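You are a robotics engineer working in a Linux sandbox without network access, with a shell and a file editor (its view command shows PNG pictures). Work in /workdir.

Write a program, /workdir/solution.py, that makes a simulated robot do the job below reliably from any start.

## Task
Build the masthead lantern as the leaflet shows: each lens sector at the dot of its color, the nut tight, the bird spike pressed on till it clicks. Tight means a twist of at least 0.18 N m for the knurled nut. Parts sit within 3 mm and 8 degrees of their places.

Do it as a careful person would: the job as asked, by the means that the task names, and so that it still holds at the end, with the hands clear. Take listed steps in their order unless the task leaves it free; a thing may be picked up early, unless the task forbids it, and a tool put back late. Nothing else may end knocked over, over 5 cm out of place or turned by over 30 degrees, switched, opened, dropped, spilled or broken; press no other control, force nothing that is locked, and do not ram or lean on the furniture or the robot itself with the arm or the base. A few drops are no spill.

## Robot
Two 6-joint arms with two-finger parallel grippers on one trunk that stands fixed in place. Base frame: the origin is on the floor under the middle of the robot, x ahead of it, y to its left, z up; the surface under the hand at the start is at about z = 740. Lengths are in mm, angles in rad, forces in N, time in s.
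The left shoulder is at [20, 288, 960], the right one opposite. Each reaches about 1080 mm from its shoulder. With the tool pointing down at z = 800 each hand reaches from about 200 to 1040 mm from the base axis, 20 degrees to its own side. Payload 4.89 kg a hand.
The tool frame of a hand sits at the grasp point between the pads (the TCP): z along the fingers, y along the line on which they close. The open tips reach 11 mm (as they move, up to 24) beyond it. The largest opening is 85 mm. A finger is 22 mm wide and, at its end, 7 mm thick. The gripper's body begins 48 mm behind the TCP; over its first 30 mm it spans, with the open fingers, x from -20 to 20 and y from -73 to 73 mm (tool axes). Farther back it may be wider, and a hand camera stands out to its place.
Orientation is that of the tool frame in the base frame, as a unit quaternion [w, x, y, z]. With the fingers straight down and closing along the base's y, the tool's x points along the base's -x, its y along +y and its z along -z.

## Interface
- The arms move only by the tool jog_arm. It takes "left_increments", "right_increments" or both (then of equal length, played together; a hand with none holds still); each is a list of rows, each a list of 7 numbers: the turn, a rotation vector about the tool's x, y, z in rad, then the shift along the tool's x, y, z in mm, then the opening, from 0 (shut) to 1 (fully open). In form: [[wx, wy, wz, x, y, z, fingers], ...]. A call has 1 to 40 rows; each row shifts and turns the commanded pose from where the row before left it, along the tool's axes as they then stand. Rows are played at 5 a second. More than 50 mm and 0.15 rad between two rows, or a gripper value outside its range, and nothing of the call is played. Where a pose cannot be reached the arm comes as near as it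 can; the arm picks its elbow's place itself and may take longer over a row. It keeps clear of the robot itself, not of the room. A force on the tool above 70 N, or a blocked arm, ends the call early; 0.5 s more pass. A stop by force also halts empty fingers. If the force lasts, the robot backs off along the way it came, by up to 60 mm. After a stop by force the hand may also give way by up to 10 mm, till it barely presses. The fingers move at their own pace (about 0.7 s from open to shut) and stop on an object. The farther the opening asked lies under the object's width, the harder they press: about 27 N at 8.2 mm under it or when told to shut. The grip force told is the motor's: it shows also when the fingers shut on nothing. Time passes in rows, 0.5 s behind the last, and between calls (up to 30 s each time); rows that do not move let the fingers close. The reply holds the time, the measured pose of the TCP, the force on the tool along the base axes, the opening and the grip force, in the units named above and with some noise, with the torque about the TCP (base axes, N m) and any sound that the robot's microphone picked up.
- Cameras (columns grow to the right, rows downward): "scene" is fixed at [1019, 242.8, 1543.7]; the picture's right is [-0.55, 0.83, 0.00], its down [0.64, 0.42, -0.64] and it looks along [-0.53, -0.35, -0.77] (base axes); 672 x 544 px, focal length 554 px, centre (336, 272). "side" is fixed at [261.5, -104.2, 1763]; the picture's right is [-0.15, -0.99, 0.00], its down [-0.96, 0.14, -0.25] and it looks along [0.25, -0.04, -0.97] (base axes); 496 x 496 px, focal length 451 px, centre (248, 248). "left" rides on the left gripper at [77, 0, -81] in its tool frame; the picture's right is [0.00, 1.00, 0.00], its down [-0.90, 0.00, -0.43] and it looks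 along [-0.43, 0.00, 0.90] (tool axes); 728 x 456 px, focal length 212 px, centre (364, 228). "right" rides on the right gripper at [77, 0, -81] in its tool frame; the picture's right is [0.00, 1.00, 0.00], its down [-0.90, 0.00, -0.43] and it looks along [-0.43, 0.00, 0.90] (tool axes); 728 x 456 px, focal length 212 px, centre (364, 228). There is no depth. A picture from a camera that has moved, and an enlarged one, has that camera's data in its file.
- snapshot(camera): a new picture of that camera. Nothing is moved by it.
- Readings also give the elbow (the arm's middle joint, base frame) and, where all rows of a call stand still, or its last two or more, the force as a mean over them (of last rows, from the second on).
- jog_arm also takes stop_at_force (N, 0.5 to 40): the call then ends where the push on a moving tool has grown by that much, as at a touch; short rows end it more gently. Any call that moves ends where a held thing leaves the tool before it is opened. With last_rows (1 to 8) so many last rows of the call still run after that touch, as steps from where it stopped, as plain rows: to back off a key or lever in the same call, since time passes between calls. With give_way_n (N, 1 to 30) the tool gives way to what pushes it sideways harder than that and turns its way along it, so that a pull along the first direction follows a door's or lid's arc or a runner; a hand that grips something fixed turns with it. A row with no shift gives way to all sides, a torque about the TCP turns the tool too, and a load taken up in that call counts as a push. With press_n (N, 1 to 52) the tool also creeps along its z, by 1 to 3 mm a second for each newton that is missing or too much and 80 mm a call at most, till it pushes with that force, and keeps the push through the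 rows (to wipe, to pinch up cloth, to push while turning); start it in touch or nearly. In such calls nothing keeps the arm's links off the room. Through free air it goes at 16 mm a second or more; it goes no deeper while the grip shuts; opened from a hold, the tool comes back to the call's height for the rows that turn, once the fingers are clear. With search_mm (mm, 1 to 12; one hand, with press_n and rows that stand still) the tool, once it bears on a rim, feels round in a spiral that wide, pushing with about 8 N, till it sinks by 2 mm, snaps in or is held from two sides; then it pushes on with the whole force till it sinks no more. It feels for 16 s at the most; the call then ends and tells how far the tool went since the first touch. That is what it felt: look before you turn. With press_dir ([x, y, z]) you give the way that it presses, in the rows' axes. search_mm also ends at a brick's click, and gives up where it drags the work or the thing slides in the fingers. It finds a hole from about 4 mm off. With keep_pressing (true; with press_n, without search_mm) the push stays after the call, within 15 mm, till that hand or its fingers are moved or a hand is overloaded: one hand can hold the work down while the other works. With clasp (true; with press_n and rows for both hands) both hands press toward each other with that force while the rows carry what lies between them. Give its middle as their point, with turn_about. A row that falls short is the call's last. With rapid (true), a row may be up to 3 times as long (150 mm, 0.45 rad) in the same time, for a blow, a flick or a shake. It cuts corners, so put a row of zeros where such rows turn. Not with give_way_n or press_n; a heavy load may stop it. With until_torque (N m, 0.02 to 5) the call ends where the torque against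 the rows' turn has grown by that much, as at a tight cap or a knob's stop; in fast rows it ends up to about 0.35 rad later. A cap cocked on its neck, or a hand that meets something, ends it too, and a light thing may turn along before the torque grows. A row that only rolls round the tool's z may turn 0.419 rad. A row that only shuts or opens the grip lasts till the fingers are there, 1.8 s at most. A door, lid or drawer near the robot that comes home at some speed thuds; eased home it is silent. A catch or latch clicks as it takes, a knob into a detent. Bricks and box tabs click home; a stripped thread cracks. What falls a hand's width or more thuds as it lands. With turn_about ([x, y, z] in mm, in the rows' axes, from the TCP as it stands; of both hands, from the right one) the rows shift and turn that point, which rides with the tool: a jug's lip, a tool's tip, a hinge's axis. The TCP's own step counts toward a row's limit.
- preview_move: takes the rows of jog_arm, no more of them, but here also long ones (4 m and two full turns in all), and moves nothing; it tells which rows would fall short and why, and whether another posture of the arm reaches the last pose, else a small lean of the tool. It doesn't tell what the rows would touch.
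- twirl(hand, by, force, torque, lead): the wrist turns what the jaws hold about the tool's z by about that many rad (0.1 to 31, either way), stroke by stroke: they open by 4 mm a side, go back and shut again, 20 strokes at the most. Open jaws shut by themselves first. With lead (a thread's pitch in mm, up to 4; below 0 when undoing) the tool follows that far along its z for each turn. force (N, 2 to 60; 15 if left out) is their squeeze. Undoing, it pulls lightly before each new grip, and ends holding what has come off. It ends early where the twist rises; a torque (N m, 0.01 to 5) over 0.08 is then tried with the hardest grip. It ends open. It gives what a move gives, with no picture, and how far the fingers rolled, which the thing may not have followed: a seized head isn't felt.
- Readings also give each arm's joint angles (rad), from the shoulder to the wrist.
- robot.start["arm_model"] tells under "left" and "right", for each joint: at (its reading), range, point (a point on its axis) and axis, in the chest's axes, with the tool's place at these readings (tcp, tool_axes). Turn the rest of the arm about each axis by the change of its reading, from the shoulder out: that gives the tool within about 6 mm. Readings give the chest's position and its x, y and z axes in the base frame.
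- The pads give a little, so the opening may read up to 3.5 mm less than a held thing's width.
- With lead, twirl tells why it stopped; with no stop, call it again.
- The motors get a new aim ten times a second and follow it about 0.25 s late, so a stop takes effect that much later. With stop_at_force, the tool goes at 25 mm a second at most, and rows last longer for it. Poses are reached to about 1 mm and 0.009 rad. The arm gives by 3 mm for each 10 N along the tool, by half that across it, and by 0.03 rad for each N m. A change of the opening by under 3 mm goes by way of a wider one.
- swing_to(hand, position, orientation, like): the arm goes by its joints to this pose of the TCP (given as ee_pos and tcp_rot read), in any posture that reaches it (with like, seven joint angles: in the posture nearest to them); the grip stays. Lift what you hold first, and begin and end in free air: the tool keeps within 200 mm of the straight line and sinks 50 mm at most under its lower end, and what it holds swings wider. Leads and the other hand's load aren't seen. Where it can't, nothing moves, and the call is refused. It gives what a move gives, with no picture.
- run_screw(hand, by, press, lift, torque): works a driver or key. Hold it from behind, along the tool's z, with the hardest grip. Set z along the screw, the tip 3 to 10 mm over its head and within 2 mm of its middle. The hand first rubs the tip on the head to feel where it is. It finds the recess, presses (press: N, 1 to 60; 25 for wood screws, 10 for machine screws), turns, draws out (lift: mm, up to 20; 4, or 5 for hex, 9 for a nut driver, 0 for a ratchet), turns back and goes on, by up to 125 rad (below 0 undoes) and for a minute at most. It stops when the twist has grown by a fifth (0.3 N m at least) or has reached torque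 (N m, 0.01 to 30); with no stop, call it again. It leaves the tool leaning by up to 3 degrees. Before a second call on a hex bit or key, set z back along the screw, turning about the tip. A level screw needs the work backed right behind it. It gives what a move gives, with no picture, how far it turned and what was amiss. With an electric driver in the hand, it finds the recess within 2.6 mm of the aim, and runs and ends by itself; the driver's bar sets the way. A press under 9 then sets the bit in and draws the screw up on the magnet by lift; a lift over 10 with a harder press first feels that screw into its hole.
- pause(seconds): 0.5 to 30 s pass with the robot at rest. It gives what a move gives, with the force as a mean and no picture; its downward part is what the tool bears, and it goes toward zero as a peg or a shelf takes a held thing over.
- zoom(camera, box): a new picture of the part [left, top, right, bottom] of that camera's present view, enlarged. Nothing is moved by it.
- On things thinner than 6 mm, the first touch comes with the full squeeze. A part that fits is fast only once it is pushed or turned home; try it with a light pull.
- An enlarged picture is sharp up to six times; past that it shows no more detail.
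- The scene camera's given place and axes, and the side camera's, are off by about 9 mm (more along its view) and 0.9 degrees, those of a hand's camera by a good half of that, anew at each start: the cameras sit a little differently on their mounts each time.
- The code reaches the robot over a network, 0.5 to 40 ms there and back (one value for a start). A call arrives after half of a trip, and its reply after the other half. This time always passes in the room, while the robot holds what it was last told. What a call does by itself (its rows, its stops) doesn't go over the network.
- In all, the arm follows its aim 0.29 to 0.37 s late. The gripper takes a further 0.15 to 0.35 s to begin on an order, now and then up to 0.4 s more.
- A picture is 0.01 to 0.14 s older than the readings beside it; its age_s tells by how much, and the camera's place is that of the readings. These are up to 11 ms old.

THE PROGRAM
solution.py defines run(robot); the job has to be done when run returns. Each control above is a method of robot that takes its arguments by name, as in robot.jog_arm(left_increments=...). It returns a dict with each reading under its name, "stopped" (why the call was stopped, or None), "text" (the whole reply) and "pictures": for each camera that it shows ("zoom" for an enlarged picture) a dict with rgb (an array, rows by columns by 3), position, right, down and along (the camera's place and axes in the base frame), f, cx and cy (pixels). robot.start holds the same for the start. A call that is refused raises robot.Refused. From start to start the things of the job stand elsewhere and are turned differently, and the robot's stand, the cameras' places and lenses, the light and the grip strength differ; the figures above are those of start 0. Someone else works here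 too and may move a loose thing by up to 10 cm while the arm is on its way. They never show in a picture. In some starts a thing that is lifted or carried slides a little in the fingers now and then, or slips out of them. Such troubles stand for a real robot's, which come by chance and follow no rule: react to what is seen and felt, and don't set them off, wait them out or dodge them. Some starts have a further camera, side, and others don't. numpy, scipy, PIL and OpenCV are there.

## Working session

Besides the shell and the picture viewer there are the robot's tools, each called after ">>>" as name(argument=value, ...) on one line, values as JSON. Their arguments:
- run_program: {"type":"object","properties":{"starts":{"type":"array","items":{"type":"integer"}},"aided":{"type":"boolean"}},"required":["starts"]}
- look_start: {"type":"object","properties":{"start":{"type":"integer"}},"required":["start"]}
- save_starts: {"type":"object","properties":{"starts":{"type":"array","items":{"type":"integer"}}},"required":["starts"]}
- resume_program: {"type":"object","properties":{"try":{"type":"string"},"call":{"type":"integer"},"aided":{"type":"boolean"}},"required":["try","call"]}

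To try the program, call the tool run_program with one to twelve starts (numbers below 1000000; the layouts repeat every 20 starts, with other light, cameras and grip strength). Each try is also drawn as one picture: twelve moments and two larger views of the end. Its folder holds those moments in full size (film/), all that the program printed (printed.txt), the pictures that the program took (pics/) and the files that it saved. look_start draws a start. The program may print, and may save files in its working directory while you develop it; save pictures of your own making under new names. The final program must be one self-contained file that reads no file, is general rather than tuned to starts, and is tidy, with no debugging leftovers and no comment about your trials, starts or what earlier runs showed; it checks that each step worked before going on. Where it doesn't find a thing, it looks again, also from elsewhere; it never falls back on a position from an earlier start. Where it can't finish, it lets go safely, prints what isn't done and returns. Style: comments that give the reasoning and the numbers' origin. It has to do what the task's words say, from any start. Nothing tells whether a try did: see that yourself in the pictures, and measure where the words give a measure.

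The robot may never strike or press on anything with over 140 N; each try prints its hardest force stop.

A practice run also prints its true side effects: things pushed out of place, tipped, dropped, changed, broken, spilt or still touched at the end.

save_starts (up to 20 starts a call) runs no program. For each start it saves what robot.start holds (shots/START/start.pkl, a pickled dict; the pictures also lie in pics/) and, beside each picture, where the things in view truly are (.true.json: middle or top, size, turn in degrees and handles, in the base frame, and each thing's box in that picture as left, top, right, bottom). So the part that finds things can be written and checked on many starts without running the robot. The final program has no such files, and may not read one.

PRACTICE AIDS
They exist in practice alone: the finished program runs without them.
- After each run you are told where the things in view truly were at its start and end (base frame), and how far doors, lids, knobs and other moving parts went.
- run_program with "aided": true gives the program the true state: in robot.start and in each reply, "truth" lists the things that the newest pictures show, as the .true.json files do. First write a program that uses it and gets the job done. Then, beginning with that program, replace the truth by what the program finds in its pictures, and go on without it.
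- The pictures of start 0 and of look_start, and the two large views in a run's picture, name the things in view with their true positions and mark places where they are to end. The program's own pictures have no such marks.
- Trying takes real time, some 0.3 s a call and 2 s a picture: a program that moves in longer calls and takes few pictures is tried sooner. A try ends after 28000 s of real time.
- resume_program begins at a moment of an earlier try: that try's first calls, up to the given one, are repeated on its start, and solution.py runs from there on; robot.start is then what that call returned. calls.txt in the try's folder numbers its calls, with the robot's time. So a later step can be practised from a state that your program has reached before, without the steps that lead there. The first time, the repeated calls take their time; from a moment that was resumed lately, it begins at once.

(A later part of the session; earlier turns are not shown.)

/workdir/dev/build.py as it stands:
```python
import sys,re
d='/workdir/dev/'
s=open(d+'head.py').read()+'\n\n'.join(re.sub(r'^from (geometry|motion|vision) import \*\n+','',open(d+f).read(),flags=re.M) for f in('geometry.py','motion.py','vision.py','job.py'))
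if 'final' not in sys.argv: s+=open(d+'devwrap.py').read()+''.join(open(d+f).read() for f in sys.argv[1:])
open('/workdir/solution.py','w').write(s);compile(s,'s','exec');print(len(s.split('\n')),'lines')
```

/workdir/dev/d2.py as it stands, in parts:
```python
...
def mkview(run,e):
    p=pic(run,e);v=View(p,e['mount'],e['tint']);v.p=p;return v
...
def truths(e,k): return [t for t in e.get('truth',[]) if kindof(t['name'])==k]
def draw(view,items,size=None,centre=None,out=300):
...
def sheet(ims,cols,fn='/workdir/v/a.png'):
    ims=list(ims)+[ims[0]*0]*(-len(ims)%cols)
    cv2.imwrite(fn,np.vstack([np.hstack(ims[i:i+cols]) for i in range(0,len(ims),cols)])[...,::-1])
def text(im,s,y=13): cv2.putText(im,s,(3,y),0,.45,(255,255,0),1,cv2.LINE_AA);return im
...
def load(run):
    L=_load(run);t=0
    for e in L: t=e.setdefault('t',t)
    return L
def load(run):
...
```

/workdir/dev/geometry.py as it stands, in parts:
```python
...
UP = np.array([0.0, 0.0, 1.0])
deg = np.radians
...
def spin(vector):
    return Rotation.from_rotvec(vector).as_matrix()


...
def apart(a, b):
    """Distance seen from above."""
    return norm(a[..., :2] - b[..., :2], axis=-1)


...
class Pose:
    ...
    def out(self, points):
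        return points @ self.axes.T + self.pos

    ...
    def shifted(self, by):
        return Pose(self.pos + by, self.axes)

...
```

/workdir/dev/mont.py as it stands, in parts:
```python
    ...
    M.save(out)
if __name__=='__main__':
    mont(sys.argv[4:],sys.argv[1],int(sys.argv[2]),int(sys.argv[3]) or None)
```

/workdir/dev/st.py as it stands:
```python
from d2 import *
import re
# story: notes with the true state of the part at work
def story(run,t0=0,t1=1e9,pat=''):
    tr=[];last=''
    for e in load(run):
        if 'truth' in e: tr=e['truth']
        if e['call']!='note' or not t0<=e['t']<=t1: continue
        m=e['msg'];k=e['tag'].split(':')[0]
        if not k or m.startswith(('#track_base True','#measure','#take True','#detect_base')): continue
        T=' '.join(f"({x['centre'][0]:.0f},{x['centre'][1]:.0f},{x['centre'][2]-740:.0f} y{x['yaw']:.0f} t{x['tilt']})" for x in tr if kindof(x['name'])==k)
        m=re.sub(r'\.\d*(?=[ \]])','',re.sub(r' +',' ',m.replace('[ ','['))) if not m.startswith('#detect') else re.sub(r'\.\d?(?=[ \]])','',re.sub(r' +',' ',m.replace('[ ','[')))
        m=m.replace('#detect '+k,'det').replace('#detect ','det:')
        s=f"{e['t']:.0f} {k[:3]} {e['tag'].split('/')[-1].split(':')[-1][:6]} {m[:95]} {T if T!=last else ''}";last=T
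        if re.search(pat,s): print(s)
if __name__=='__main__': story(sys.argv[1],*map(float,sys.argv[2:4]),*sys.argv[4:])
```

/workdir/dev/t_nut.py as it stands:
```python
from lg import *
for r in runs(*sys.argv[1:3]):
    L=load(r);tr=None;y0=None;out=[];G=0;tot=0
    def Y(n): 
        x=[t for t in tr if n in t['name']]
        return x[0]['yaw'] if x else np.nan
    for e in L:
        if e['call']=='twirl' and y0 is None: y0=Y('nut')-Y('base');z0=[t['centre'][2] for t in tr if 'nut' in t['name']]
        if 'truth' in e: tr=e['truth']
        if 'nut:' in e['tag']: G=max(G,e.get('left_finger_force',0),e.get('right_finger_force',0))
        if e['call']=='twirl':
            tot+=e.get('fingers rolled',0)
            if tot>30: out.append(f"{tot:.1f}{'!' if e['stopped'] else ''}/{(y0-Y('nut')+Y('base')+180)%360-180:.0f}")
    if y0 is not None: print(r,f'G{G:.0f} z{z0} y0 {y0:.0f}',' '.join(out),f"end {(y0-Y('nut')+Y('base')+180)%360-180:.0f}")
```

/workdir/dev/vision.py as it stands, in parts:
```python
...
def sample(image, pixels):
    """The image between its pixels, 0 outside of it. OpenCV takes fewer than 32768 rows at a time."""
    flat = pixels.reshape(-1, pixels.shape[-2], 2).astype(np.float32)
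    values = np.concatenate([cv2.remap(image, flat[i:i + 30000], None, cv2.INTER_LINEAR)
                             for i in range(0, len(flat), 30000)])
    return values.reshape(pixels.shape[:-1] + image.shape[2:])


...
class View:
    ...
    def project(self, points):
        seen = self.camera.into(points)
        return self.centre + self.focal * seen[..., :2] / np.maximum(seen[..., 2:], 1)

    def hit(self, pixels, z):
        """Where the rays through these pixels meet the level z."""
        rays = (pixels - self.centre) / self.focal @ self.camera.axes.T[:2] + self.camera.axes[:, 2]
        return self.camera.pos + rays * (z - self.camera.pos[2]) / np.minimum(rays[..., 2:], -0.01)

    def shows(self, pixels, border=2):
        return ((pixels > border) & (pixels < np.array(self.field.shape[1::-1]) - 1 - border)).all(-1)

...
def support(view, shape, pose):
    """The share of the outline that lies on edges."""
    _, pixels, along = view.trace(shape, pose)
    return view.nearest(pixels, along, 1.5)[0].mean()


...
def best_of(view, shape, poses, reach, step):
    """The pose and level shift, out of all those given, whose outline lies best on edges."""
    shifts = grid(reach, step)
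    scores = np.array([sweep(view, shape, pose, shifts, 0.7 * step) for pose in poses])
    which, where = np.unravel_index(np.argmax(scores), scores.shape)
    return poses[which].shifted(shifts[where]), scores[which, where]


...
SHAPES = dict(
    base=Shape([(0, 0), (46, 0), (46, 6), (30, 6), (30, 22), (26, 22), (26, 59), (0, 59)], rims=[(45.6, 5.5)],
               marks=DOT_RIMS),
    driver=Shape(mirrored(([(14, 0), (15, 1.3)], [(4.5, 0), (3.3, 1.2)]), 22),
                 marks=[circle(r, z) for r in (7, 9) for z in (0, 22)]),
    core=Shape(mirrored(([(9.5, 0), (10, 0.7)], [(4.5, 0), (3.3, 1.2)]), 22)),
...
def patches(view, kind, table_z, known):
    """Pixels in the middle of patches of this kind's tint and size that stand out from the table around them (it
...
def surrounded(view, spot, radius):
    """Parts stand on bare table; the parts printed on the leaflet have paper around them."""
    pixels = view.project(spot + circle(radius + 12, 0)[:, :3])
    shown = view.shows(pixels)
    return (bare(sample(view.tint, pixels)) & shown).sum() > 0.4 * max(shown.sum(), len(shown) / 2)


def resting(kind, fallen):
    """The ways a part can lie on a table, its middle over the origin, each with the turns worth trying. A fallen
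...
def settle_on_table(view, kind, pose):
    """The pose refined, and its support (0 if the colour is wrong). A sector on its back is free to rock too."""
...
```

>>> run_program(starts=[45,47,48,49,50,51,52], aided=true)

```text
start 45: the program ran to its end; ended at 805 s after 362 calls; force stops 0; side effects: none; picture: runs/036_start45/film.png
truly, at the start (base frame, mm): lantern base middle [508.0, -64.0, 807.0], turned -12.0 degrees; red lens sector middle [468.0, 103.0, 762.0], turned 67.0 degrees; green lens sector middle [536.0, -150.0, 762.0], turned 67.0 degrees; white lens sector middle [403.0, -370.0, 762.0], turned 144.0 degrees; driver module middle [641.0, -90.0, 751.0], turned 70.0 degrees; lamp core middle [649.0, 146.0, 751.0], turned -61.0 degrees; lamp core middle [635.0, 63.0, 751.0], turned -31.0 degrees; middle deck middle [568.0, 148.0, 749.0], turned 72.0 degrees; anchor light lens middle [677.0, -196.0, 756.0], turned 55.0 degrees; lantern hood middle [388.0, 65.0, 747.0], turned 93.0 degrees; knurled nut middle [693.0, -30.0, 746.0], turned 54.0 degrees; bird spike middle [667.0, -302.0, 766.0], turned 109.0 degrees; leaflet middle [867.0, 79.0, 873.0], turned -102.0 degrees
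truly, at the end (base frame, mm): lantern base middle [508.0, -64.0, 807.0], turned -11.0 degrees; red lens sector middle [522.0, -78.0, 778.0], turned -45.0 degrees; green lens sector middle [491.0, -71.0, 778.0], turned -158.0 degrees; white lens sector middle [511.0, -45.0, 778.0], turned 81.0 degrees; driver module middle [508.0, -64.0, 761.0], turned 71.0 degrees; lamp core middle [508.0, -64.0, 783.0], turned -65.0 degrees; lamp core middle [508.0, -64.0, 825.0], turned -41.0 degrees; middle deck middle [508.0, -64.0, 804.0], turned 61.0 degrees; anchor light lens middle [508.0, -64.0, 825.0], turned 72.0 degrees; lantern hood middle [508.0, -64.0, 844.0], turned 74.0 degrees; knurled nut middle [508.0, -64.0, 856.0], turned 0.0 degrees; bird spike middle [508.0, -64.0, 891.0], turned 136.0 degrees
t 805 cpu 38 pics 88

start 47: the program ran to its end; ended at 938 s after 375 calls; force stops 0; side effects: none; picture: runs/036_start47/film.png
truly, at the start (base frame, mm): lantern base middle [484.0, -179.0, 807.0], turned 33.0 degrees; red lens sector middle [405.0, 5.0, 762.0], turned 81.0 degrees; green lens sector middle [357.0, -140.0, 762.0], turned 16.0 degrees; white lens sector middle [464.0, -335.0, 762.0], turned 177.0 degrees; driver module middle [412.0, -77.0, 751.0], turned -65.0 degrees; lamp core middle [339.0, -83.0, 751.0], turned 153.0 degrees; lamp core middle [339.0, -189.0, 751.0], turned -88.0 degrees; middle deck middle [501.0, 14.0, 749.0], turned 146.0 degrees; anchor light lens middle [521.0, -348.0, 756.0], turned -97.0 degrees; lantern hood middle [425.0, 124.0, 747.0], turned 95.0 degrees; knurled nut middle [600.0, -285.0, 746.0], turned 125.0 degrees; bird spike middle [594.0, -349.0, 766.0], turned 26.0 degrees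; leaflet middle [831.0, -178.0, 873.0], turned -95.0 degrees
truly, at the end (base frame, mm): lantern base middle [483.0, -178.0, 807.0], turned 33.0 degrees; red lens sector middle [503.0, -179.0, 778.0], turned -2.0 degrees; green lens sector middle [475.0, -197.0, 778.0], turned -116.0 degrees; white lens sector middle [473.0, -163.0, 778.0], turned 125.0 degrees; driver module middle [483.0, -178.0, 761.0], turned -84.0 degrees; lamp core middle [483.0, -178.0, 783.0], turned 76.0 degrees; lamp core middle [483.0, -178.0, 825.0], turned -101.0 degrees; middle deck middle [483.0, -178.0, 804.0], turned 121.0 degrees; anchor light lens middle [483.0, -178.0, 825.0], turned -81.0 degrees; lantern hood middle [483.0, -178.0, 844.0], turned 56.0 degrees; knurled nut middle [483.0, -178.0, 856.0], turned 95.0 degrees; bird spike middle [483.0, -178.0, 891.0], turned 47.0 degrees
t 938 cpu 37 pics 89

start 48: the program ran to its end; ended at 814 s after 368 calls; force stops 0; side effects: none; picture: runs/036_start48/film.png
truly, at the start (base frame, mm): lantern base middle [508.0, 44.0, 807.0], turned -27.0 degrees; red lens sector middle [371.0, 137.0, 762.0], turned 88.0 degrees; green lens sector middle [291.0, -77.0, 762.0], turned 139.0 degrees; white lens sector middle [292.0, -136.0, 762.0], turned -78.0 degrees; driver module middle [474.0, 152.0, 751.0], turned -130.0 degrees; lamp core middle [247.0, 214.0, 751.0], turned 174.0 degrees; lamp core middle [260.0, 7.0, 751.0], turned 7.0 degrees; middle deck middle [235.0, 120.0, 749.0], turned 9.0 degrees; anchor light lens middle [446.0, -148.0, 756.0], turned 47.0 degrees; lantern hood middle [495.0, 395.0, 747.0], turned 139.0 degrees; knurled nut middle [602.0, -137.0, 746.0], turned 143.0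 degrees; bird spike middle [379.0, -126.0, 766.0], turned 172.0 degrees; leaflet middle [744.0, 131.0, 873.0], turned -86.0 degrees
truly, at the end (base frame, mm): lantern base middle [509.0, 45.0, 807.0], turned -27.0 degrees; red lens sector middle [518.0, 29.0, 778.0], turned -61.0 degrees; green lens sector middle [489.0, 43.0, 778.0], turned -173.0 degrees; white lens sector middle [517.0, 61.0, 778.0], turned 62.0 degrees; driver module middle [509.0, 46.0, 761.0], turned -128.0 degrees; lamp core middle [509.0, 46.0, 783.0], turned 144.0 degrees; lamp core middle [509.0, 46.0, 825.0], turned 11.0 degrees; middle deck middle [509.0, 46.0, 804.0], turned -12.0 degrees; anchor light lens middle [509.0, 46.0, 825.0], turned 62.0 degrees; lantern hood middle [509.0, 46.0, 844.0], turned 98.0 degrees; knurled nut middle [509.0, 45.0, 856.0], turned 61.0 degrees; bird spike middle [509.0, 45.0, 891.0], turned -174.0 degrees
t 814 cpu 41 pics 91

start 49: the program ran to its end; ended at 815 s after 376 calls; force stops 0; side effects: none; picture: runs/036_start49/film.png
truly, at the start (base frame, mm): lantern base middle [538.0, -13.0, 807.0], turned -105.0 degrees; red lens sector middle [405.0, 169.0, 762.0], turned 107.0 degrees; green lens sector middle [371.0, -224.0, 762.0], turned 85.0 degrees; white lens sector middle [449.0, -248.0, 762.0], turned -139.0 degrees; driver module middle [659.0, -2.0, 751.0], turned -69.0 degrees; lamp core middle [459.0, 88.0, 751.0], turned 125.0 degrees; lamp core middle [387.0, 60.0, 751.0], turned -5.0 degrees; middle deck middle [582.0, 255.0, 749.0], turned -121.0 degrees; anchor light lens middle [458.0, -159.0, 756.0], turned -155.0 degrees; lantern hood middle [562.0, 102.0, 747.0], turned -10.0 degrees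; knurled nut middle [537.0, -123.0, 746.0], turned -49.0 degrees; bird spike middle [650.0, -90.0, 766.0], turned -78.0 degrees; leaflet middle [848.0, -41.0, 873.0], turned -92.0 degrees
truly, at the end (base frame, mm): lantern base middle [538.0, -13.0, 807.0], turned -105.0 degrees; red lens sector middle [523.0, -25.0, 778.0], turned -140.0 degrees; green lens sector middle [532.0, 6.0, 778.0], turned 109.0 degrees; white lens sector middle [556.0, -18.0, 778.0], turned -17.0 degrees; driver module middle [538.0, -12.0, 761.0], turned -73.0 degrees; lamp core middle [538.0, -13.0, 825.0], turned 113.0 degrees; lamp core middle [538.0, -13.0, 783.0], turned 92.0 degrees; middle deck middle [539.0, -13.0, 804.0], turned -138.0 degrees; anchor light lens middle [539.0, -12.0, 825.0], turned -144.0 degrees; lantern hood middle [538.0, -12.0, 844.0], turned -17.0 degrees; knurled nut middle [538.0, -13.0, 856.0], turned -132.0 degrees; bird spike middle [538.0, -13.0, 891.0], turned -68.0 degrees
t 815 cpu 41 pics 92

start 50: the program ran to its end; ended at 930 s after 411 calls; force stops 0; side effects: none; picture: runs/036_start50/film.png
truly, at the start (base frame, mm): lantern base middle [625.0, 303.0, 807.0], turned 76.0 degrees; red lens sector middle [357.0, 77.0, 762.0], turned -20.0 degrees; green lens sector middle [387.0, -109.0, 762.0], turned 126.0 degrees; white lens sector middle [511.0, -311.0, 762.0], turned -85.0 degrees; driver module middle [543.0, 55.0, 751.0], turned 85.0 degrees; lamp core middle [655.0, 189.0, 751.0], turned 148.0 degrees; lamp core middle [351.0, -263.0, 751.0], turned -152.0 degrees; middle deck middle [430.0, 160.0, 749.0], turned -12.0 degrees; anchor light lens middle [647.0, -143.0, 756.0], turned -33.0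 degrees; lantern hood middle [536.0, -45.0, 747.0], turned 84.0 degrees; knurled nut middle [430.0, 5.0, 746.0], turned 95.0 degrees; bird spike middle [573.0, -277.0, 766.0], turned 6.0 degrees; leaflet middle [824.0, -42.0, 873.0], turned -88.0 degrees
truly, at the end (base frame, mm): lantern base middle [625.0, 303.0, 807.0], turned 76.0 degrees; red lens sector middle [640.0, 317.0, 778.0], turned 43.0 degrees; green lens sector middle [632.0, 285.0, 778.0], turned -69.0 degrees; white lens sector middle [607.0, 307.0, 778.0], turned 168.0 degrees; driver module middle [625.0, 303.0, 761.0], turned 108.0 degrees; lamp core middle [625.0, 303.0, 783.0], turned 151.0 degrees; lamp core middle [625.0, 303.0, 825.0], turned -114.0 degrees; middle deck middle [625.0, 303.0, 804.0], turned 7.0 degrees; anchor light lens middle [625.0, 303.0, 825.0], turned 2.0 degrees; lantern hood middle [625.0, 303.0, 844.0], turned 116.0 degrees; knurled nut middle [625.0, 303.0, 856.0], turned 37.0 degrees; bird spike middle [625.0, 303.0, 891.0], turned 52.0 degrees
t 930 cpu 45 pics 96

start 51: the program ran to its end; ended at 840 s after 381 calls; force stops 0; side effects: none; picture: runs/036_start51/film.png
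truly, at the start (base frame, mm): lantern base middle [526.0, -40.0, 807.0], turned 167.0 degrees; red lens sector middle [506.0, 196.0, 762.0], turned 22.0 degrees; green lens sector middle [465.0, -185.0, 762.0], turned -20.0 degrees; white lens sector middle [383.0, -353.0, 762.0], turned -2.0 degrees; driver module middle [680.0, 10.0, 751.0], turned 73.0 degrees; lamp core middle [410.0, -75.0, 751.0], turned 151.0 degrees; lamp core middle [358.0, -208.0, 751.0], turned 90.0 degrees; middle deck middle [454.0, 275.0, 749.0], turned -34.0 degrees; anchor light lens middle [542.0, -213.0, 756.0], turned 15.0 degrees; lantern hood middle [654.0, 212.0, 747.0], turned -43.0 degrees; knurled nut middle [679.0, -65.0, 746.0], turned 131.0 degrees; bird spike middle [769.0, -190.0, 766.0], turned -99.0 degrees; leaflet middle [842.0, 76.0, 873.0], turned -82.0 degrees
truly, at the end (base frame, mm): lantern base middle [526.0, -41.0, 807.0], turned 167.0 degrees; red lens sector middle [512.0, -27.0, 778.0], turned 134.0 degrees; green lens sector middle [545.0, -35.0, 778.0], turned 20.0 degrees; white lens sector middle [522.0, -59.0, 778.0], turned -105.0 degrees; driver module middle [526.0, -42.0, 761.0], turned 66.0 degrees; lamp core middle [526.0, -41.0, 783.0], turned 132.0 degrees; lamp core middle [526.0, -41.0, 825.0], turned 98.0 degrees; middle deck middle [526.0, -41.0, 804.0], turned -58.0 degrees; anchor light lens middle [526.0, -42.0, 825.0], turned 34.0 degrees; lantern hood middle [526.0, -41.0, 844.0], turned -55.0 degrees; knurled nut middle [526.0, -41.0, 856.0], turned 55.0 degrees; bird spike middle [526.0, -41.0, 891.0], turned -126.0 degrees
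t 840 cpu 39 pics 88

start 52: the program ran to its end; ended at 829 s after 373 calls; force stops 0; side effects: none; picture: runs/036_start52/film.png
truly, at the start (base frame, mm): lantern base middle [303.0, -25.0, 807.0], turned -84.0 degrees; red lens sector middle [389.0, 46.0, 762.0], turned -160.0 degrees; green lens sector middle [377.0, -77.0, 762.0], turned -5.0 degrees; white lens sector middle [334.0, -226.0, 762.0], turned -171.0 degrees; driver module middle [487.0, -250.0, 751.0], turned 25.0 degrees; lamp core middle [236.0, 123.0, 751.0], turned -145.0 degrees; lamp core middle [483.0, 24.0, 751.0], turned -97.0 degrees; middle deck middle [431.0, 219.0, 749.0], turned -142.0 degrees; anchor light lens middle [297.0, -340.0, 756.0], turned -136.0 degrees; lantern hood middle [613.0, 136.0, 747.0], turned -3.0 degrees; knurled nut middle [391.0, -152.0, 746.0], turned 160.0 degrees; bird spike middle [560.0, -191.0, 766.0], turned -1.0 degrees; leaflet middle [701.0, -127.0, 873.0], turned -87.0 degrees
truly, at the end (base frame, mm): lantern base middle [303.0, -25.0, 807.0], turned -84.0 degrees; red lens sector middle [293.0, -42.0, 778.0], turned -118.0 degrees; green lens sector middle [290.0, -10.0, 778.0], turned 131.0 degrees; white lens sector middle [321.0, -23.0, 778.0], turned 7.0 degrees; driver module middle [303.0, -25.0, 761.0], turned 62.0 degrees; lamp core middle [302.0, -25.0, 825.0], turned -159.0 degrees; lamp core middle [303.0, -25.0, 783.0], turned -88.0 degrees; middle deck middle [302.0, -25.0, 804.0], turned -178.0 degrees; anchor light lens middle [302.0, -25.0, 825.0], turned -119.0 degrees; lantern hood middle [303.0, -25.0, 844.0], turned 10.0 degrees; knurled nut middle [303.0, -25.0, 856.0], turned 81.0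 degrees; bird spike middle [303.0, -25.0, 891.0], turned 30.0 degrees
t 829 cpu 39 pics 88
```

```bash
cd /workdir/dev; python dg.py 036; python t_nut.py 036
```

```text
start45 t805  | 794spi:snap | 5.2 5.2 5.2 5.2 5.2 5.2 5.2 2.5! 0.0! 0.0!
start47 t938  | 247red:roffinf 927spi:snap | 5.2 5.2 5.2 5.2 5.2 5.2 5.2 4.9! 1.0 1.0 1.0 0.8! 1.0 1.0 0.0!
start48 t814 decx2 | 802spi:snap | 5.2 5.2 5.2 5.2 5.2 5.2 5.2 2.0! 0.0! 0.0!
start49 t815 corx4 | 191cor:take False 804spi:snap | 5.2 5.2 5.2 5.2 5.2 5.2 5.2 2.3! 0.0! 0.0!
start50 t930 whix2 nutx2 | 303whi:shift0 542nut:SLIP 548nut:noffinf 552nut:noffinf 558nut:noffinf 919spi:snap | 5.2 5.2 5.2 5.2 5.2 5.2 5.2 2.8! 0.0! 1.0 0.0!
start51 t840  | 829spi:snap | 5.2 5.2 5.2 5.2 5.2 5.2 5.2 1.7! 0.0! 0.0!
start52 t829  | 817spi:snap | 5.2 5.2 5.2 5.2 5.2 5.2 5.2 2.3! 0.0! 0.0!
036_start45 G26 z[862.0] y0 100 31.2/-23 36.4/-86 38.9!/73 38.9!/81 38.9!/88 end 89
036_start47 G22 z[862.0] y0 -212 31.2/-11 36.4/-73 41.3!/79 42.3/80 43.3/81 44.3/82 45.1!/83 46.1/84 47.1/85 47.1!/86 end 86
036_start48 G31 z[862.0] y0 170 31.2/-9 36.4/-71 38.4!/72 38.4!/77 38.4!/82 end 82
036_start49 G36 z[862.0] y0 51 31.2/-19 36.4/-81 38.7!/71 38.7!/75 38.7!/78 end 78
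036_start50 G21 z[862.0] y0 44 31.2/-14 36.4/-76 39.2!/77 39.2!/82 40.2/83 40.2!/83 end 83
036_start51 G43 z[862.0] y0 -30 31.2/-8 36.4/-70 38.1!/73 38.1!/77 38.1!/82 end 82
036_start52 G33 z[862.0] y0 247 31.2/-14 36.4/-76 38.7!/72 38.8!/78 38.8!/82 end 82
```

View /workdir/runs/036_start50/film.png

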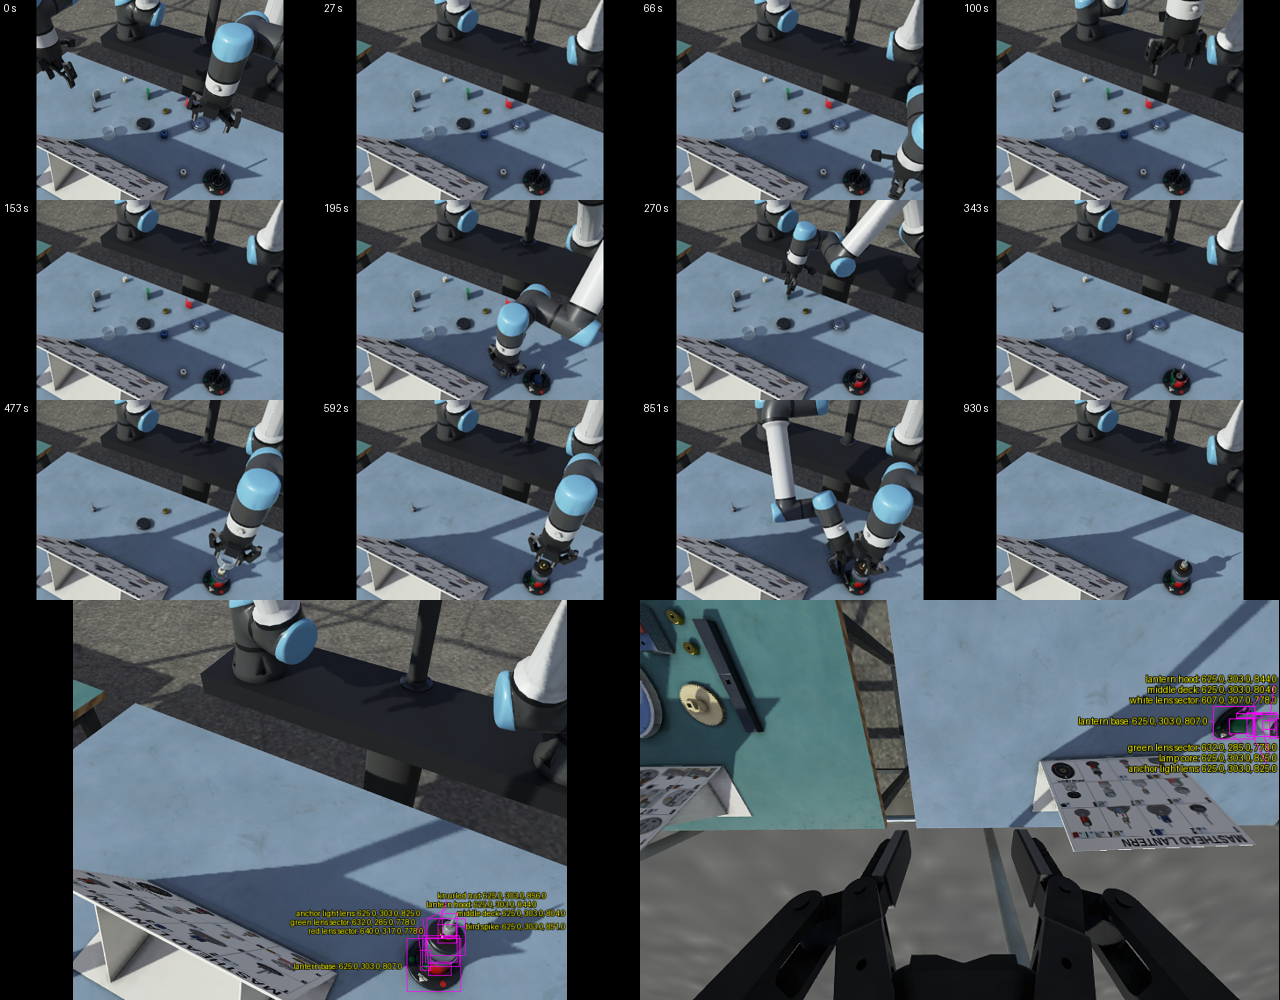

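```bash
cd /workdir/dev; python st.py 036_start47 235 275 | cut -c1-150; python st.py 036_start50 535 590 | cut -c1-170; cat x_drop.py
```

```text
242 red  #lower_into_groove True 19.5 (503,-178,41 y-1 t0)
247 red check_ #out_of_seat red off inf (504,-179,38 y-1 t0)
263 red check_ #out_of_seat red off 1.0 (503,-179,38 y0 t0)
263 gre fetch #plan right [356 -138 801] [21 -15] w57 tilt0 mount (357,-140,22 y16 t0)
266 gre sighti det 0.71 [337 -145 740] y16 zz1.00 
542 nut  The knurled nut slipped from the fingers. (573,207,6 y125 t0)
548 nut check_ #out_of_seat nut off inf 
552 nut check_ #out_of_seat nut off inf 
558 nut check_ #out_of_seat nut off inf 
562 nut sighti det 0.77 [572 206 739] y0 zz1.00 
564 nut sighti det 0.82 [572 206 739] y0 zz1.00 
564 nut fetch #plan left [573 207 765] [6 0] w42 tilt0 mount 
567 nut sighti det 0.81 [572 207 739] y0 zz1.00 
589 nut  #thread_on_rod True 116.7 (625,303,122 y120 t0)

def trial(R, B, part, rng, mode):
    part.tries = 0; B.failed_grips = []
    def upright():
        while True:
            if part.pose and not B.held and part.tilt(part.pose) < 0.06: return
            part.tries += 1
            with suppress(Dropped): B.advance(part)
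    def grab():
        while not B.held:
            upright()
            with suppress(Dropped): B.advance(part)
    grab(); arm = B.arm
    for _ in range(200):
        spot = B.base.pos + rng.uniform(60, 200) * heading(rng.uniform(0, 7))
        lean, z = (rng.uniform(-75, -45), rng.uniform(110, 150)) if mode == 0 else (rng.uniform(105, 125), 215)
        tool = Pose(spot + z * UP, tool_axes(arm.facing(spot) + rng.uniform(-.6, .6), deg(lean)))
        if (apart(B.free_spots, spot).min() < 25 and spot[0] > 330 and arm.reaches(tool) and arm.reaches(tool.shifted(60 * UP))
                and B.room(arm, tool, 60, B.obstacles(shy=10)) > 10 and arm.can_visit([tool.shifted(60 * UP), tool])): break
    else: print('X no pose'); tool = arm.aim.shifted(100 * UP)
    with suppress(Dropped):
        B.travel(tool); arm.grip(arm.width + 12); arm.grip(0)
    B.advance(part)
    B.travel(B.clear_of_things(Pose(arm.tool.pos + 60 * UP, tool_axes(arm.facing(arm.tool.pos)))))
    upright()
    print('X ok')

def experiment(R, B):
    rng = np.random.default_rng(int(R.start['left_ee_pos'][0] * 10) + SEED)
    B.explore()
    for index, mode in TRIALS:
        part = B.parts[index]
        try: trial(R, B, part, rng, mode)
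        except Trouble as e:
            print('X', e); part.pose = None
            if B.held: B.let_go(80)
    for part in B.parts: part.tries = 0
    B.withdraw()
SEED = 0
TRIALS = [(0, 0), (1, 0), (7, 0), (9, 0), (10, 0), (8, 1), (5, 0), (0, 1), (6, 0), (8, 0)]
```

```bash
cd /workdir/dev; sed -i 's/^TRIALS.*/TRIALS = [(7, 0), (9, 0), (10, 0), (8, 1), (5, 0), (7, 1), (9, 1), (1, 0), (0, 0), (8, 1)]/' x_drop.py; python build.py x_drop.py
```

```text
1863 lines
```

>>> run_program(starts=[53,54,55], aided=true)

```text
start 53: the program ran to its end; ended at 732 s after 421 calls; force stops 0; side effects: none; picture: runs/037_start53/film.png
truly, at the start (base frame, mm): lantern base middle [645.0, -71.0, 807.0], turned 4.0 degrees; red lens sector middle [492.0, 52.0, 762.0], turned -143.0 degrees; green lens sector middle [402.0, -224.0, 762.0], turned -33.0 degrees; white lens sector middle [433.0, -399.0, 762.0], turned 9.0 degrees; driver module middle [555.0, 112.0, 751.0], turned 173.0 degrees; lamp core middle [601.0, 61.0, 751.0], turned -96.0 degrees; lamp core middle [581.0, -165.0, 751.0], turned 52.0 degrees; middle deck middle [632.0, 175.0, 749.0], turned -123.0 degrees; anchor light lens middle [548.0, -318.0, 756.0], turned 140.0 degrees; lantern hood middle [490.0, -39.0, 747.0], turned 63.0 degrees; knurled nut middle [678.0, -189.0, 746.0], turned -104.0 degrees; bird spike middle [660.0, -360.0, 766.0], turned 115.0 degrees; leaflet middle [899.0, -1.0, 873.0], turned -80.0 degrees
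truly, at the end (base frame, mm): lantern base middle [645.0, -71.0, 807.0], turned 4.0 degrees; red lens sector middle [492.0, 52.0, 762.0], turned -143.0 degrees; green lens sector middle [402.0, -224.0, 762.0], turned -33.0 degrees; white lens sector middle [433.0, -399.0, 762.0], turned 9.0 degrees; driver module middle [485.0, -151.0, 751.0], turned 137.0 degrees; lamp core middle [601.0, 61.0, 751.0], turned -96.0 degrees; lamp core middle [661.0, 141.0, 751.0], turned -157.0 degrees; middle deck middle [493.0, -210.0, 749.0], turned -173.0 degrees; anchor light lens middle [467.0, 167.0, 766.0], turned -99.0 degrees; lantern hood middle [530.0, -54.0, 747.0], turned 60.0 degrees; knurled nut middle [479.0, 200.0, 746.0], turned -164.0 degrees; bird spike middle [511.0, -251.0, 766.0], turned 114.0 degrees
t 732 cpu 44 pics 103

start 54: the program ran to its end; ended at 985 s after 553 calls; force stops 0; side effects: none; picture: runs/037_start54/film.png
truly, at the start (base frame, mm): lantern base middle [418.0, 109.0, 807.0], turned 99.0 degrees; red lens sector middle [295.0, 21.0, 762.0], turned 53.0 degrees; green lens sector middle [424.0, -67.0, 762.0], turned -165.0 degrees; white lens sector middle [251.0, -262.0, 762.0], turned -82.0 degrees; driver module middle [429.0, 204.0, 751.0], turned -92.0 degrees; lamp core middle [485.0, 254.0, 751.0], turned 179.0 degrees; lamp core middle [366.0, -219.0, 751.0], turned -136.0 degrees; middle deck middle [343.0, 239.0, 749.0], turned 122.0 degrees; anchor light lens middle [385.0, -151.0, 756.0], turned 95.0 degrees; lantern hood middle [611.0, 303.0, 747.0], turned -43.0 degrees; knurled nut middle [358.0, -66.0, 746.0], turned 174.0 degrees; bird spike middle [440.0, -303.0, 766.0], turned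 74.0 degrees; leaflet middle [760.0, -2.0, 873.0], turned -97.0 degrees
truly, at the end (base frame, mm): lantern base middle [418.0, 109.0, 807.0], turned 99.0 degrees; red lens sector middle [295.0, 21.0, 762.0], turned 53.0 degrees; green lens sector middle [424.0, -67.0, 762.0], turned -165.0 degrees; white lens sector middle [251.0, -262.0, 762.0], turned -82.0 degrees; driver module middle [385.0, 301.0, 751.0], turned -94.0 degrees; lamp core middle [512.0, -190.0, 751.0], turned -72.0 degrees; lamp core middle [366.0, -219.0, 751.0], turned -136.0 degrees; middle deck middle [540.0, -70.0, 749.0], turned -159.0 degrees; anchor light lens middle [346.0, -30.0, 766.0], turned 89.0 degrees; lantern hood middle [606.0, 332.0, 747.0], turned -39.0 degrees; knurled nut middle [587.0, 221.0, 745.0], turned 2.0 degrees; bird spike middle [539.0, 50.0, 766.0], turned 143.0 degrees
t 985 cpu 90 pics 146

start 55: the program ran to its end; ended at 892 s after 498 calls; force stops 0; side effects: none; picture: runs/037_start55/film.png
truly, at the start (base frame, mm): lantern base middle [581.0, 29.0, 807.0], turned 73.0 degrees; red lens sector middle [292.0, 249.0, 762.0], turned 31.0 degrees; green lens sector middle [426.0, 75.0, 762.0], turned 36.0 degrees; white lens sector middle [298.0, -175.0, 762.0], turned 120.0 degrees; driver module middle [486.0, 122.0, 751.0], turned 103.0 degrees; lamp core middle [374.0, 50.0, 751.0], turned -94.0 degrees; lamp core middle [506.0, 224.0, 751.0], turned -146.0 degrees; middle deck middle [304.0, 395.0, 749.0], turned 170.0 degrees; anchor light lens middle [455.0, -258.0, 756.0], turned -76.0 degrees; lantern hood middle [339.0, 174.0, 747.0], turned 100.0 degrees; knurled nut middle [470.0, -137.0, 746.0], turned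 -77.0 degrees; bird spike middle [383.0, -112.0, 766.0], turned -164.0 degrees; leaflet middle [777.0, 112.0, 873.0], turned -98.0 degrees
truly, at the end (base frame, mm): lantern base middle [587.0, 122.0, 807.0], turned 74.0 degrees; red lens sector middle [292.0, 249.0, 762.0], turned 31.0 degrees; green lens sector middle [492.0, 201.0, 746.0], turned -152.0 degrees; white lens sector middle [298.0, -175.0, 762.0], turned 120.0 degrees; driver module middle [465.0, 143.0, 751.0], turned 98.0 degrees; lamp core middle [511.0, -129.0, 751.0], turned -114.0 degrees; lamp core middle [508.0, 227.0, 751.0], turned -141.0 degrees; middle deck middle [438.0, -39.0, 749.0], turned -177.0 degrees; anchor light lens middle [361.0, -295.0, 766.0], turned -89.0 degrees; lantern hood middle [456.0, 209.0, 752.0], turned -119.0 degrees; knurled nut middle [395.0, 238.0, 745.0], turned -133.0 degrees; bird spike middle [510.0, -10.0, 766.0], turned 34.0 degrees
t 892 cpu 79 pics 153
```

```bash
cd /workdir/dev; python dg.py 037; for s in 53 54 55; do echo == $s; python st.py 037_start$s 0 2000 ' X |slipped' | cut -c1-140; done
```

```text
start53 t732 ancx2 nutx4 spix2 hoox2 corx4 | 169anc:SLIP 182anc:X ok 202nut:SLIP 214nut:shift90 251nut:raise90 289nut:X ok 314spi:SLIP 326spi:raise90 362spi:X ok 378hoo:X no pose 384hoo:SLIP 395hoo:X ok 419dec:SLIP 431dec:X ok 452anc:[nchor:travel rm was blocked (forearm on something outside)] 454anc:[nchor:travel rm was blocked (forearm on something outside)] 454:X the right arm cannot get to [569.  45. 955.] 563:X the knurled nut is nowhere to be seen 575cor:raise90 621cor:SLIP 632cor:raise90 664cor:X ok 683dri:SLIP 694dri:X ok 708hoo:X no pose 715hoo:SLIP 726hoo:X ok | 
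start54 t985 nutx11 spix6 hoox2 decx2 | 163anc:SLIP 311:X the anchor light lens is nowhere to be seen 320nut:take False 327nut:take False 334nut:take False 344nut:take False 362nut:take False 371nut:take False 378nut:take False 385nut:take False 396nut:take False 418nut:SLIP 429nut:X ok 452spi:SLIP 464spi:none 483spi:none 501spi:none 520spi:raise90 552spi:raise90 586spi:X ok 600hoo:X no pose 606hoo:SLIP 617hoo:X ok 638dec:SLIP 650dec:shift22 681dec:X ok 823:X the anchor light lens is nowhere to be seen 836nut:X no pose 842nut:SLIP 851nut:X ok 870cor:SLIP 881cor:raise90 914cor:X ok 938dri:SLIP 949dri:X ok 963hoo:X no pose 969hoo:SLIP 980hoo:X ok | 
start55 t892 ancx2 nutx2 spix2 hoox2 corx3 | 169anc:SLIP 262anc:raise90 390:X the anchor light lens is nowhere to be seen 414nut:SLIP 425nut:X ok 447spi:SLIP 458spi:raise90 497spi:X ok 507hoo:X no pose 513hoo:SLIP 524hoo:X ok 558dec:SLIP 571dec:X ok 709:X the anchor light lens is nowhere to be seen 724nut:X no pose 730nut:SLIP 741nut:X ok 762cor:SLIP 774cor:raise90 790cor:raise90 827cor:X ok 849dri:SLIP 861dri:X ok 881hoo:[hood:travel row 22 : the arm was blocked] 882hoo:[hood:travel rm was blocked (forearm on something outside)] 882:X the right arm cannot get to [486. 166. 955.] | 
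== 53
169 anc  The anchor light lens slipped from the fingers. (620,-151,16 y136 t0)
182 anc  X ok 
202 nut  The knurled nut slipped from the fingers. (471,0,13 y-79 t90)
289 nut  X ok 
314 spi  The bird spike slipped from the fingers. (606,26,9 y19 t90)
362 spi  X ok 
378 hoo  X no pose (490,-38,7 y62 t0)
384 hoo  The hood slipped from the fingers. (492,-29,7 y56 t0)
395 hoo  X ok 
419 dec  The middle deck slipped from the fingers. (493,-210,9 y-173 t0)
431 dec  X ok 
621 cor  The lower lamp core slipped from the fingers. (601,61,11 y-96 t0) (592,-192,9 y-143 t90)
664 cor  X ok 
683 dri  The driver module slipped from the fingers. (485,-151,11 y137 t0)
694 dri  X ok 
708 hoo  X no pose (493,-30,7 y56 t0)
715 hoo  The hood slipped from the fingers. (530,-54,7 y60 t0)
726 hoo  X ok 
== 54
163 anc  The anchor light lens slipped from the fingers. (350,-29,26 y87 t90)
418 nut  The knurled nut slipped from the fingers. (589,223,5 y14 t180)
429 nut  X ok 
452 spi  The bird spike slipped from the fingers. (454,186,9 y154 t90)
586 spi  X ok 
600 hoo  X no pose 
606 hoo  The hood slipped from the fingers. (612,301,7 y-46 t0)
617 hoo  X ok 
638 dec  The middle deck slipped from the fingers. (396,213,16 y-105 t22)
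681 dec  X ok 
836 nut  X no pose (589,223,6 y14 t180)
842 nut  The knurled nut slipped from the fingers. (587,221,5 y2 t180)
851 nut  X ok 
870 cor  The lower lamp core slipped from the fingers. (500,202,9 y-110 t90) (366,-219,11 y-136 t0)
914 cor  X ok 
938 dri  The driver module slipped from the fingers. (385,301,11 y-94 t180)
949 dri  X ok 
963 hoo  X no pose (612,302,7 y-45 t0)
969 hoo  The hood slipped from the fingers. (606,332,7 y-39 t0)
980 hoo  X ok 
== 55
169 anc  The anchor light lens slipped from the fingers. (361,-279,26 y91 t90)
414 nut  The knurled nut slipped from the fingers. (395,238,5 y-130 t180)
425 nut  X ok 
447 spi  The bird spike slipped from the fingers. (586,2,9 y-77 t90)
497 spi  X ok 
507 hoo  X no pose 
513 hoo  The hood slipped from the fingers. (339,172,7 y100 t0)
524 hoo  X ok 
558 dec  The middle deck slipped from the fingers. (437,-36,9 y-176 t0)
571 dec  X ok 
724 nut  X no pose (395,238,6 y-130 t180)
730 nut  The knurled nut slipped from the fingers. (395,238,5 y-133 t180)
741 nut  X ok 
762 cor  The lower lamp core slipped from the fingers. (406,-6,9 y80 t90) (506,224,11 y-145 t0)
827 cor  X ok 
849 dri  The driver module slipped from the fingers. (465,143,11 y98 t0)
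861 dri  X ok 
```

```bash
cd /workdir/dev; cat > t_anc.py <<'E'
from d2 import *
import re
def truepose(T):
    S=SHAPES['anchor'];best=[]
    ax=spin(UP*deg(T['yaw']))@spin([0,np.pi/2,0]);return ax
def cases():
    for run in ('037_start54','037_start55','037_start53'):
        for e in load(run):
            if 'pic' not in e: continue
            T=truths(e,'anchor')
            if T and 80<T[0]['tilt']<100 and T[0]['centre'][2]<770 and e['tag'].startswith('anchor' if run[-1]!='3' else 'nut'):
                yield run,e,T[0]
if __name__=='__main__':
    ims=[];S=SHAPES['anchor'];cnt={}
    for run,e,T in cases():
        v=mkview(run,e);c=np.array(T['centre'])
        if not v.shows(v.project(c),40) or cnt.get(run,0)>=5: continue
        cnt[run]=cnt.get(run,0)+1
        poses=[p.shifted([c[0],c[1],740]) for p in list(resting('anchor',True))[1]]
        p,sc=best_of(v,S,poses,4,1);p2,sh=settle_on_table(v,'anchor',p)
        tint=np.median(sample(v.tint,v.project(p2.out(S.body))),axis=0)
        pa=patches(v,'anchor',740,[]);d=min([apart(v.hit(x,766),c) for x in pa[:5]],default=-1)
        print(run,round(e['t']),e['tag'][-20:],'sweep %.2f share %.2f sup %.2f'%(sc,sh,support(v,S,p2)),tint,'patch',round(d),len(pa),'yaw',round(np.degrees(p2.yaw)),T['yaw'],'surr',surrounded(v,c*[1,1,0]+[0,0,740],26))
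        ims.append(text(draw(v,[],55,c,240),f"{run[-2:]} {e['t']:.0f}"))
    sheet(ims,5)
E
python t_anc.py
```

```text
037_start54 172 iews/look_from_above sweep 0.46 share 0.55 sup 0.55 [-0.01 -0.01] patch 62 10 yaw -1 87.0 surr True
037_start54 174 iews/look_from_above sweep 0.47 share 0.59 sup 0.59 [-0.01 -0.01] patch 73 8 yaw -2 87.0 surr True
037_start54 178 iews/look_from_above sweep 0.39 share 0.56 sup 0.56 [-0.05  0.  ] patch 69 6 yaw -3 87.0 surr True
037_start54 184 iews/look_from_above sweep 0.36 share 0.46 sup 0.46 [-0.02 -0.  ] patch 29 6 yaw 177 87.0 surr True
037_start54 188 ok_closely/recognise sweep 0.66 share 0.59 sup 0.59 [-0.05 -0.  ] patch 33 2 yaw -3 87.0 surr True
037_start55 206 rvey/look_from_above sweep 0.52 share 0.65 sup 0.65 [-0.02 -0.  ] patch 135 5 yaw -179 -89.0 surr True
037_start55 222 rvey/look_from_above sweep 0.37 share 0.45 sup 0.45 [-0.04  0.  ] patch 24 1 yaw -179 -89.0 surr True
037_start55 262 ok_closely/recognise sweep 0.78 share 0.61 sup 0.61 [-0.03 -0.  ] patch -1 0 yaw 1 -89.0 surr True
037_start55 264 ok_closely/recognise sweep 0.78 share 0.60 sup 0.60 [-0.02 -0.  ] patch 25 1 yaw 1 -89.0 surr True
037_start55 267 iews/look_from_above sweep 0.45 share 0.62 sup 0.62 [-0.01 -0.  ] patch 135 3 yaw 1 -89.0 surr True
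037_start53 462 grab/fetch/recognise sweep 0.77 share 0.64 sup 0.64 [-0.05  0.  ] patch 25 2 yaw 172 -99.0 surr True
037_start53 465 iews/look_from_above sweep 0.44 share 0.58 sup 0.58 [-0.01 -0.  ] patch 31 6 yaw 173 -99.0 surr True
037_start53 468 ok_closely/recognise sweep 0.76 share 0.67 sup 0.67 [-0.03 -0.  ] patch 26 2 yaw -8 -99.0 surr True
037_start53 471 iews/look_from_above sweep 0.45 share 0.52 sup 0.52 [-0.03 -0.  ] patch 26 3 yaw 171 -99.0 surr True
037_start53 473 iews/look_from_above sweep 0.49 share 0.62 sup 0.62 [-0.03 -0.  ] patch 32 4 yaw -8 -99.0 surr True
```

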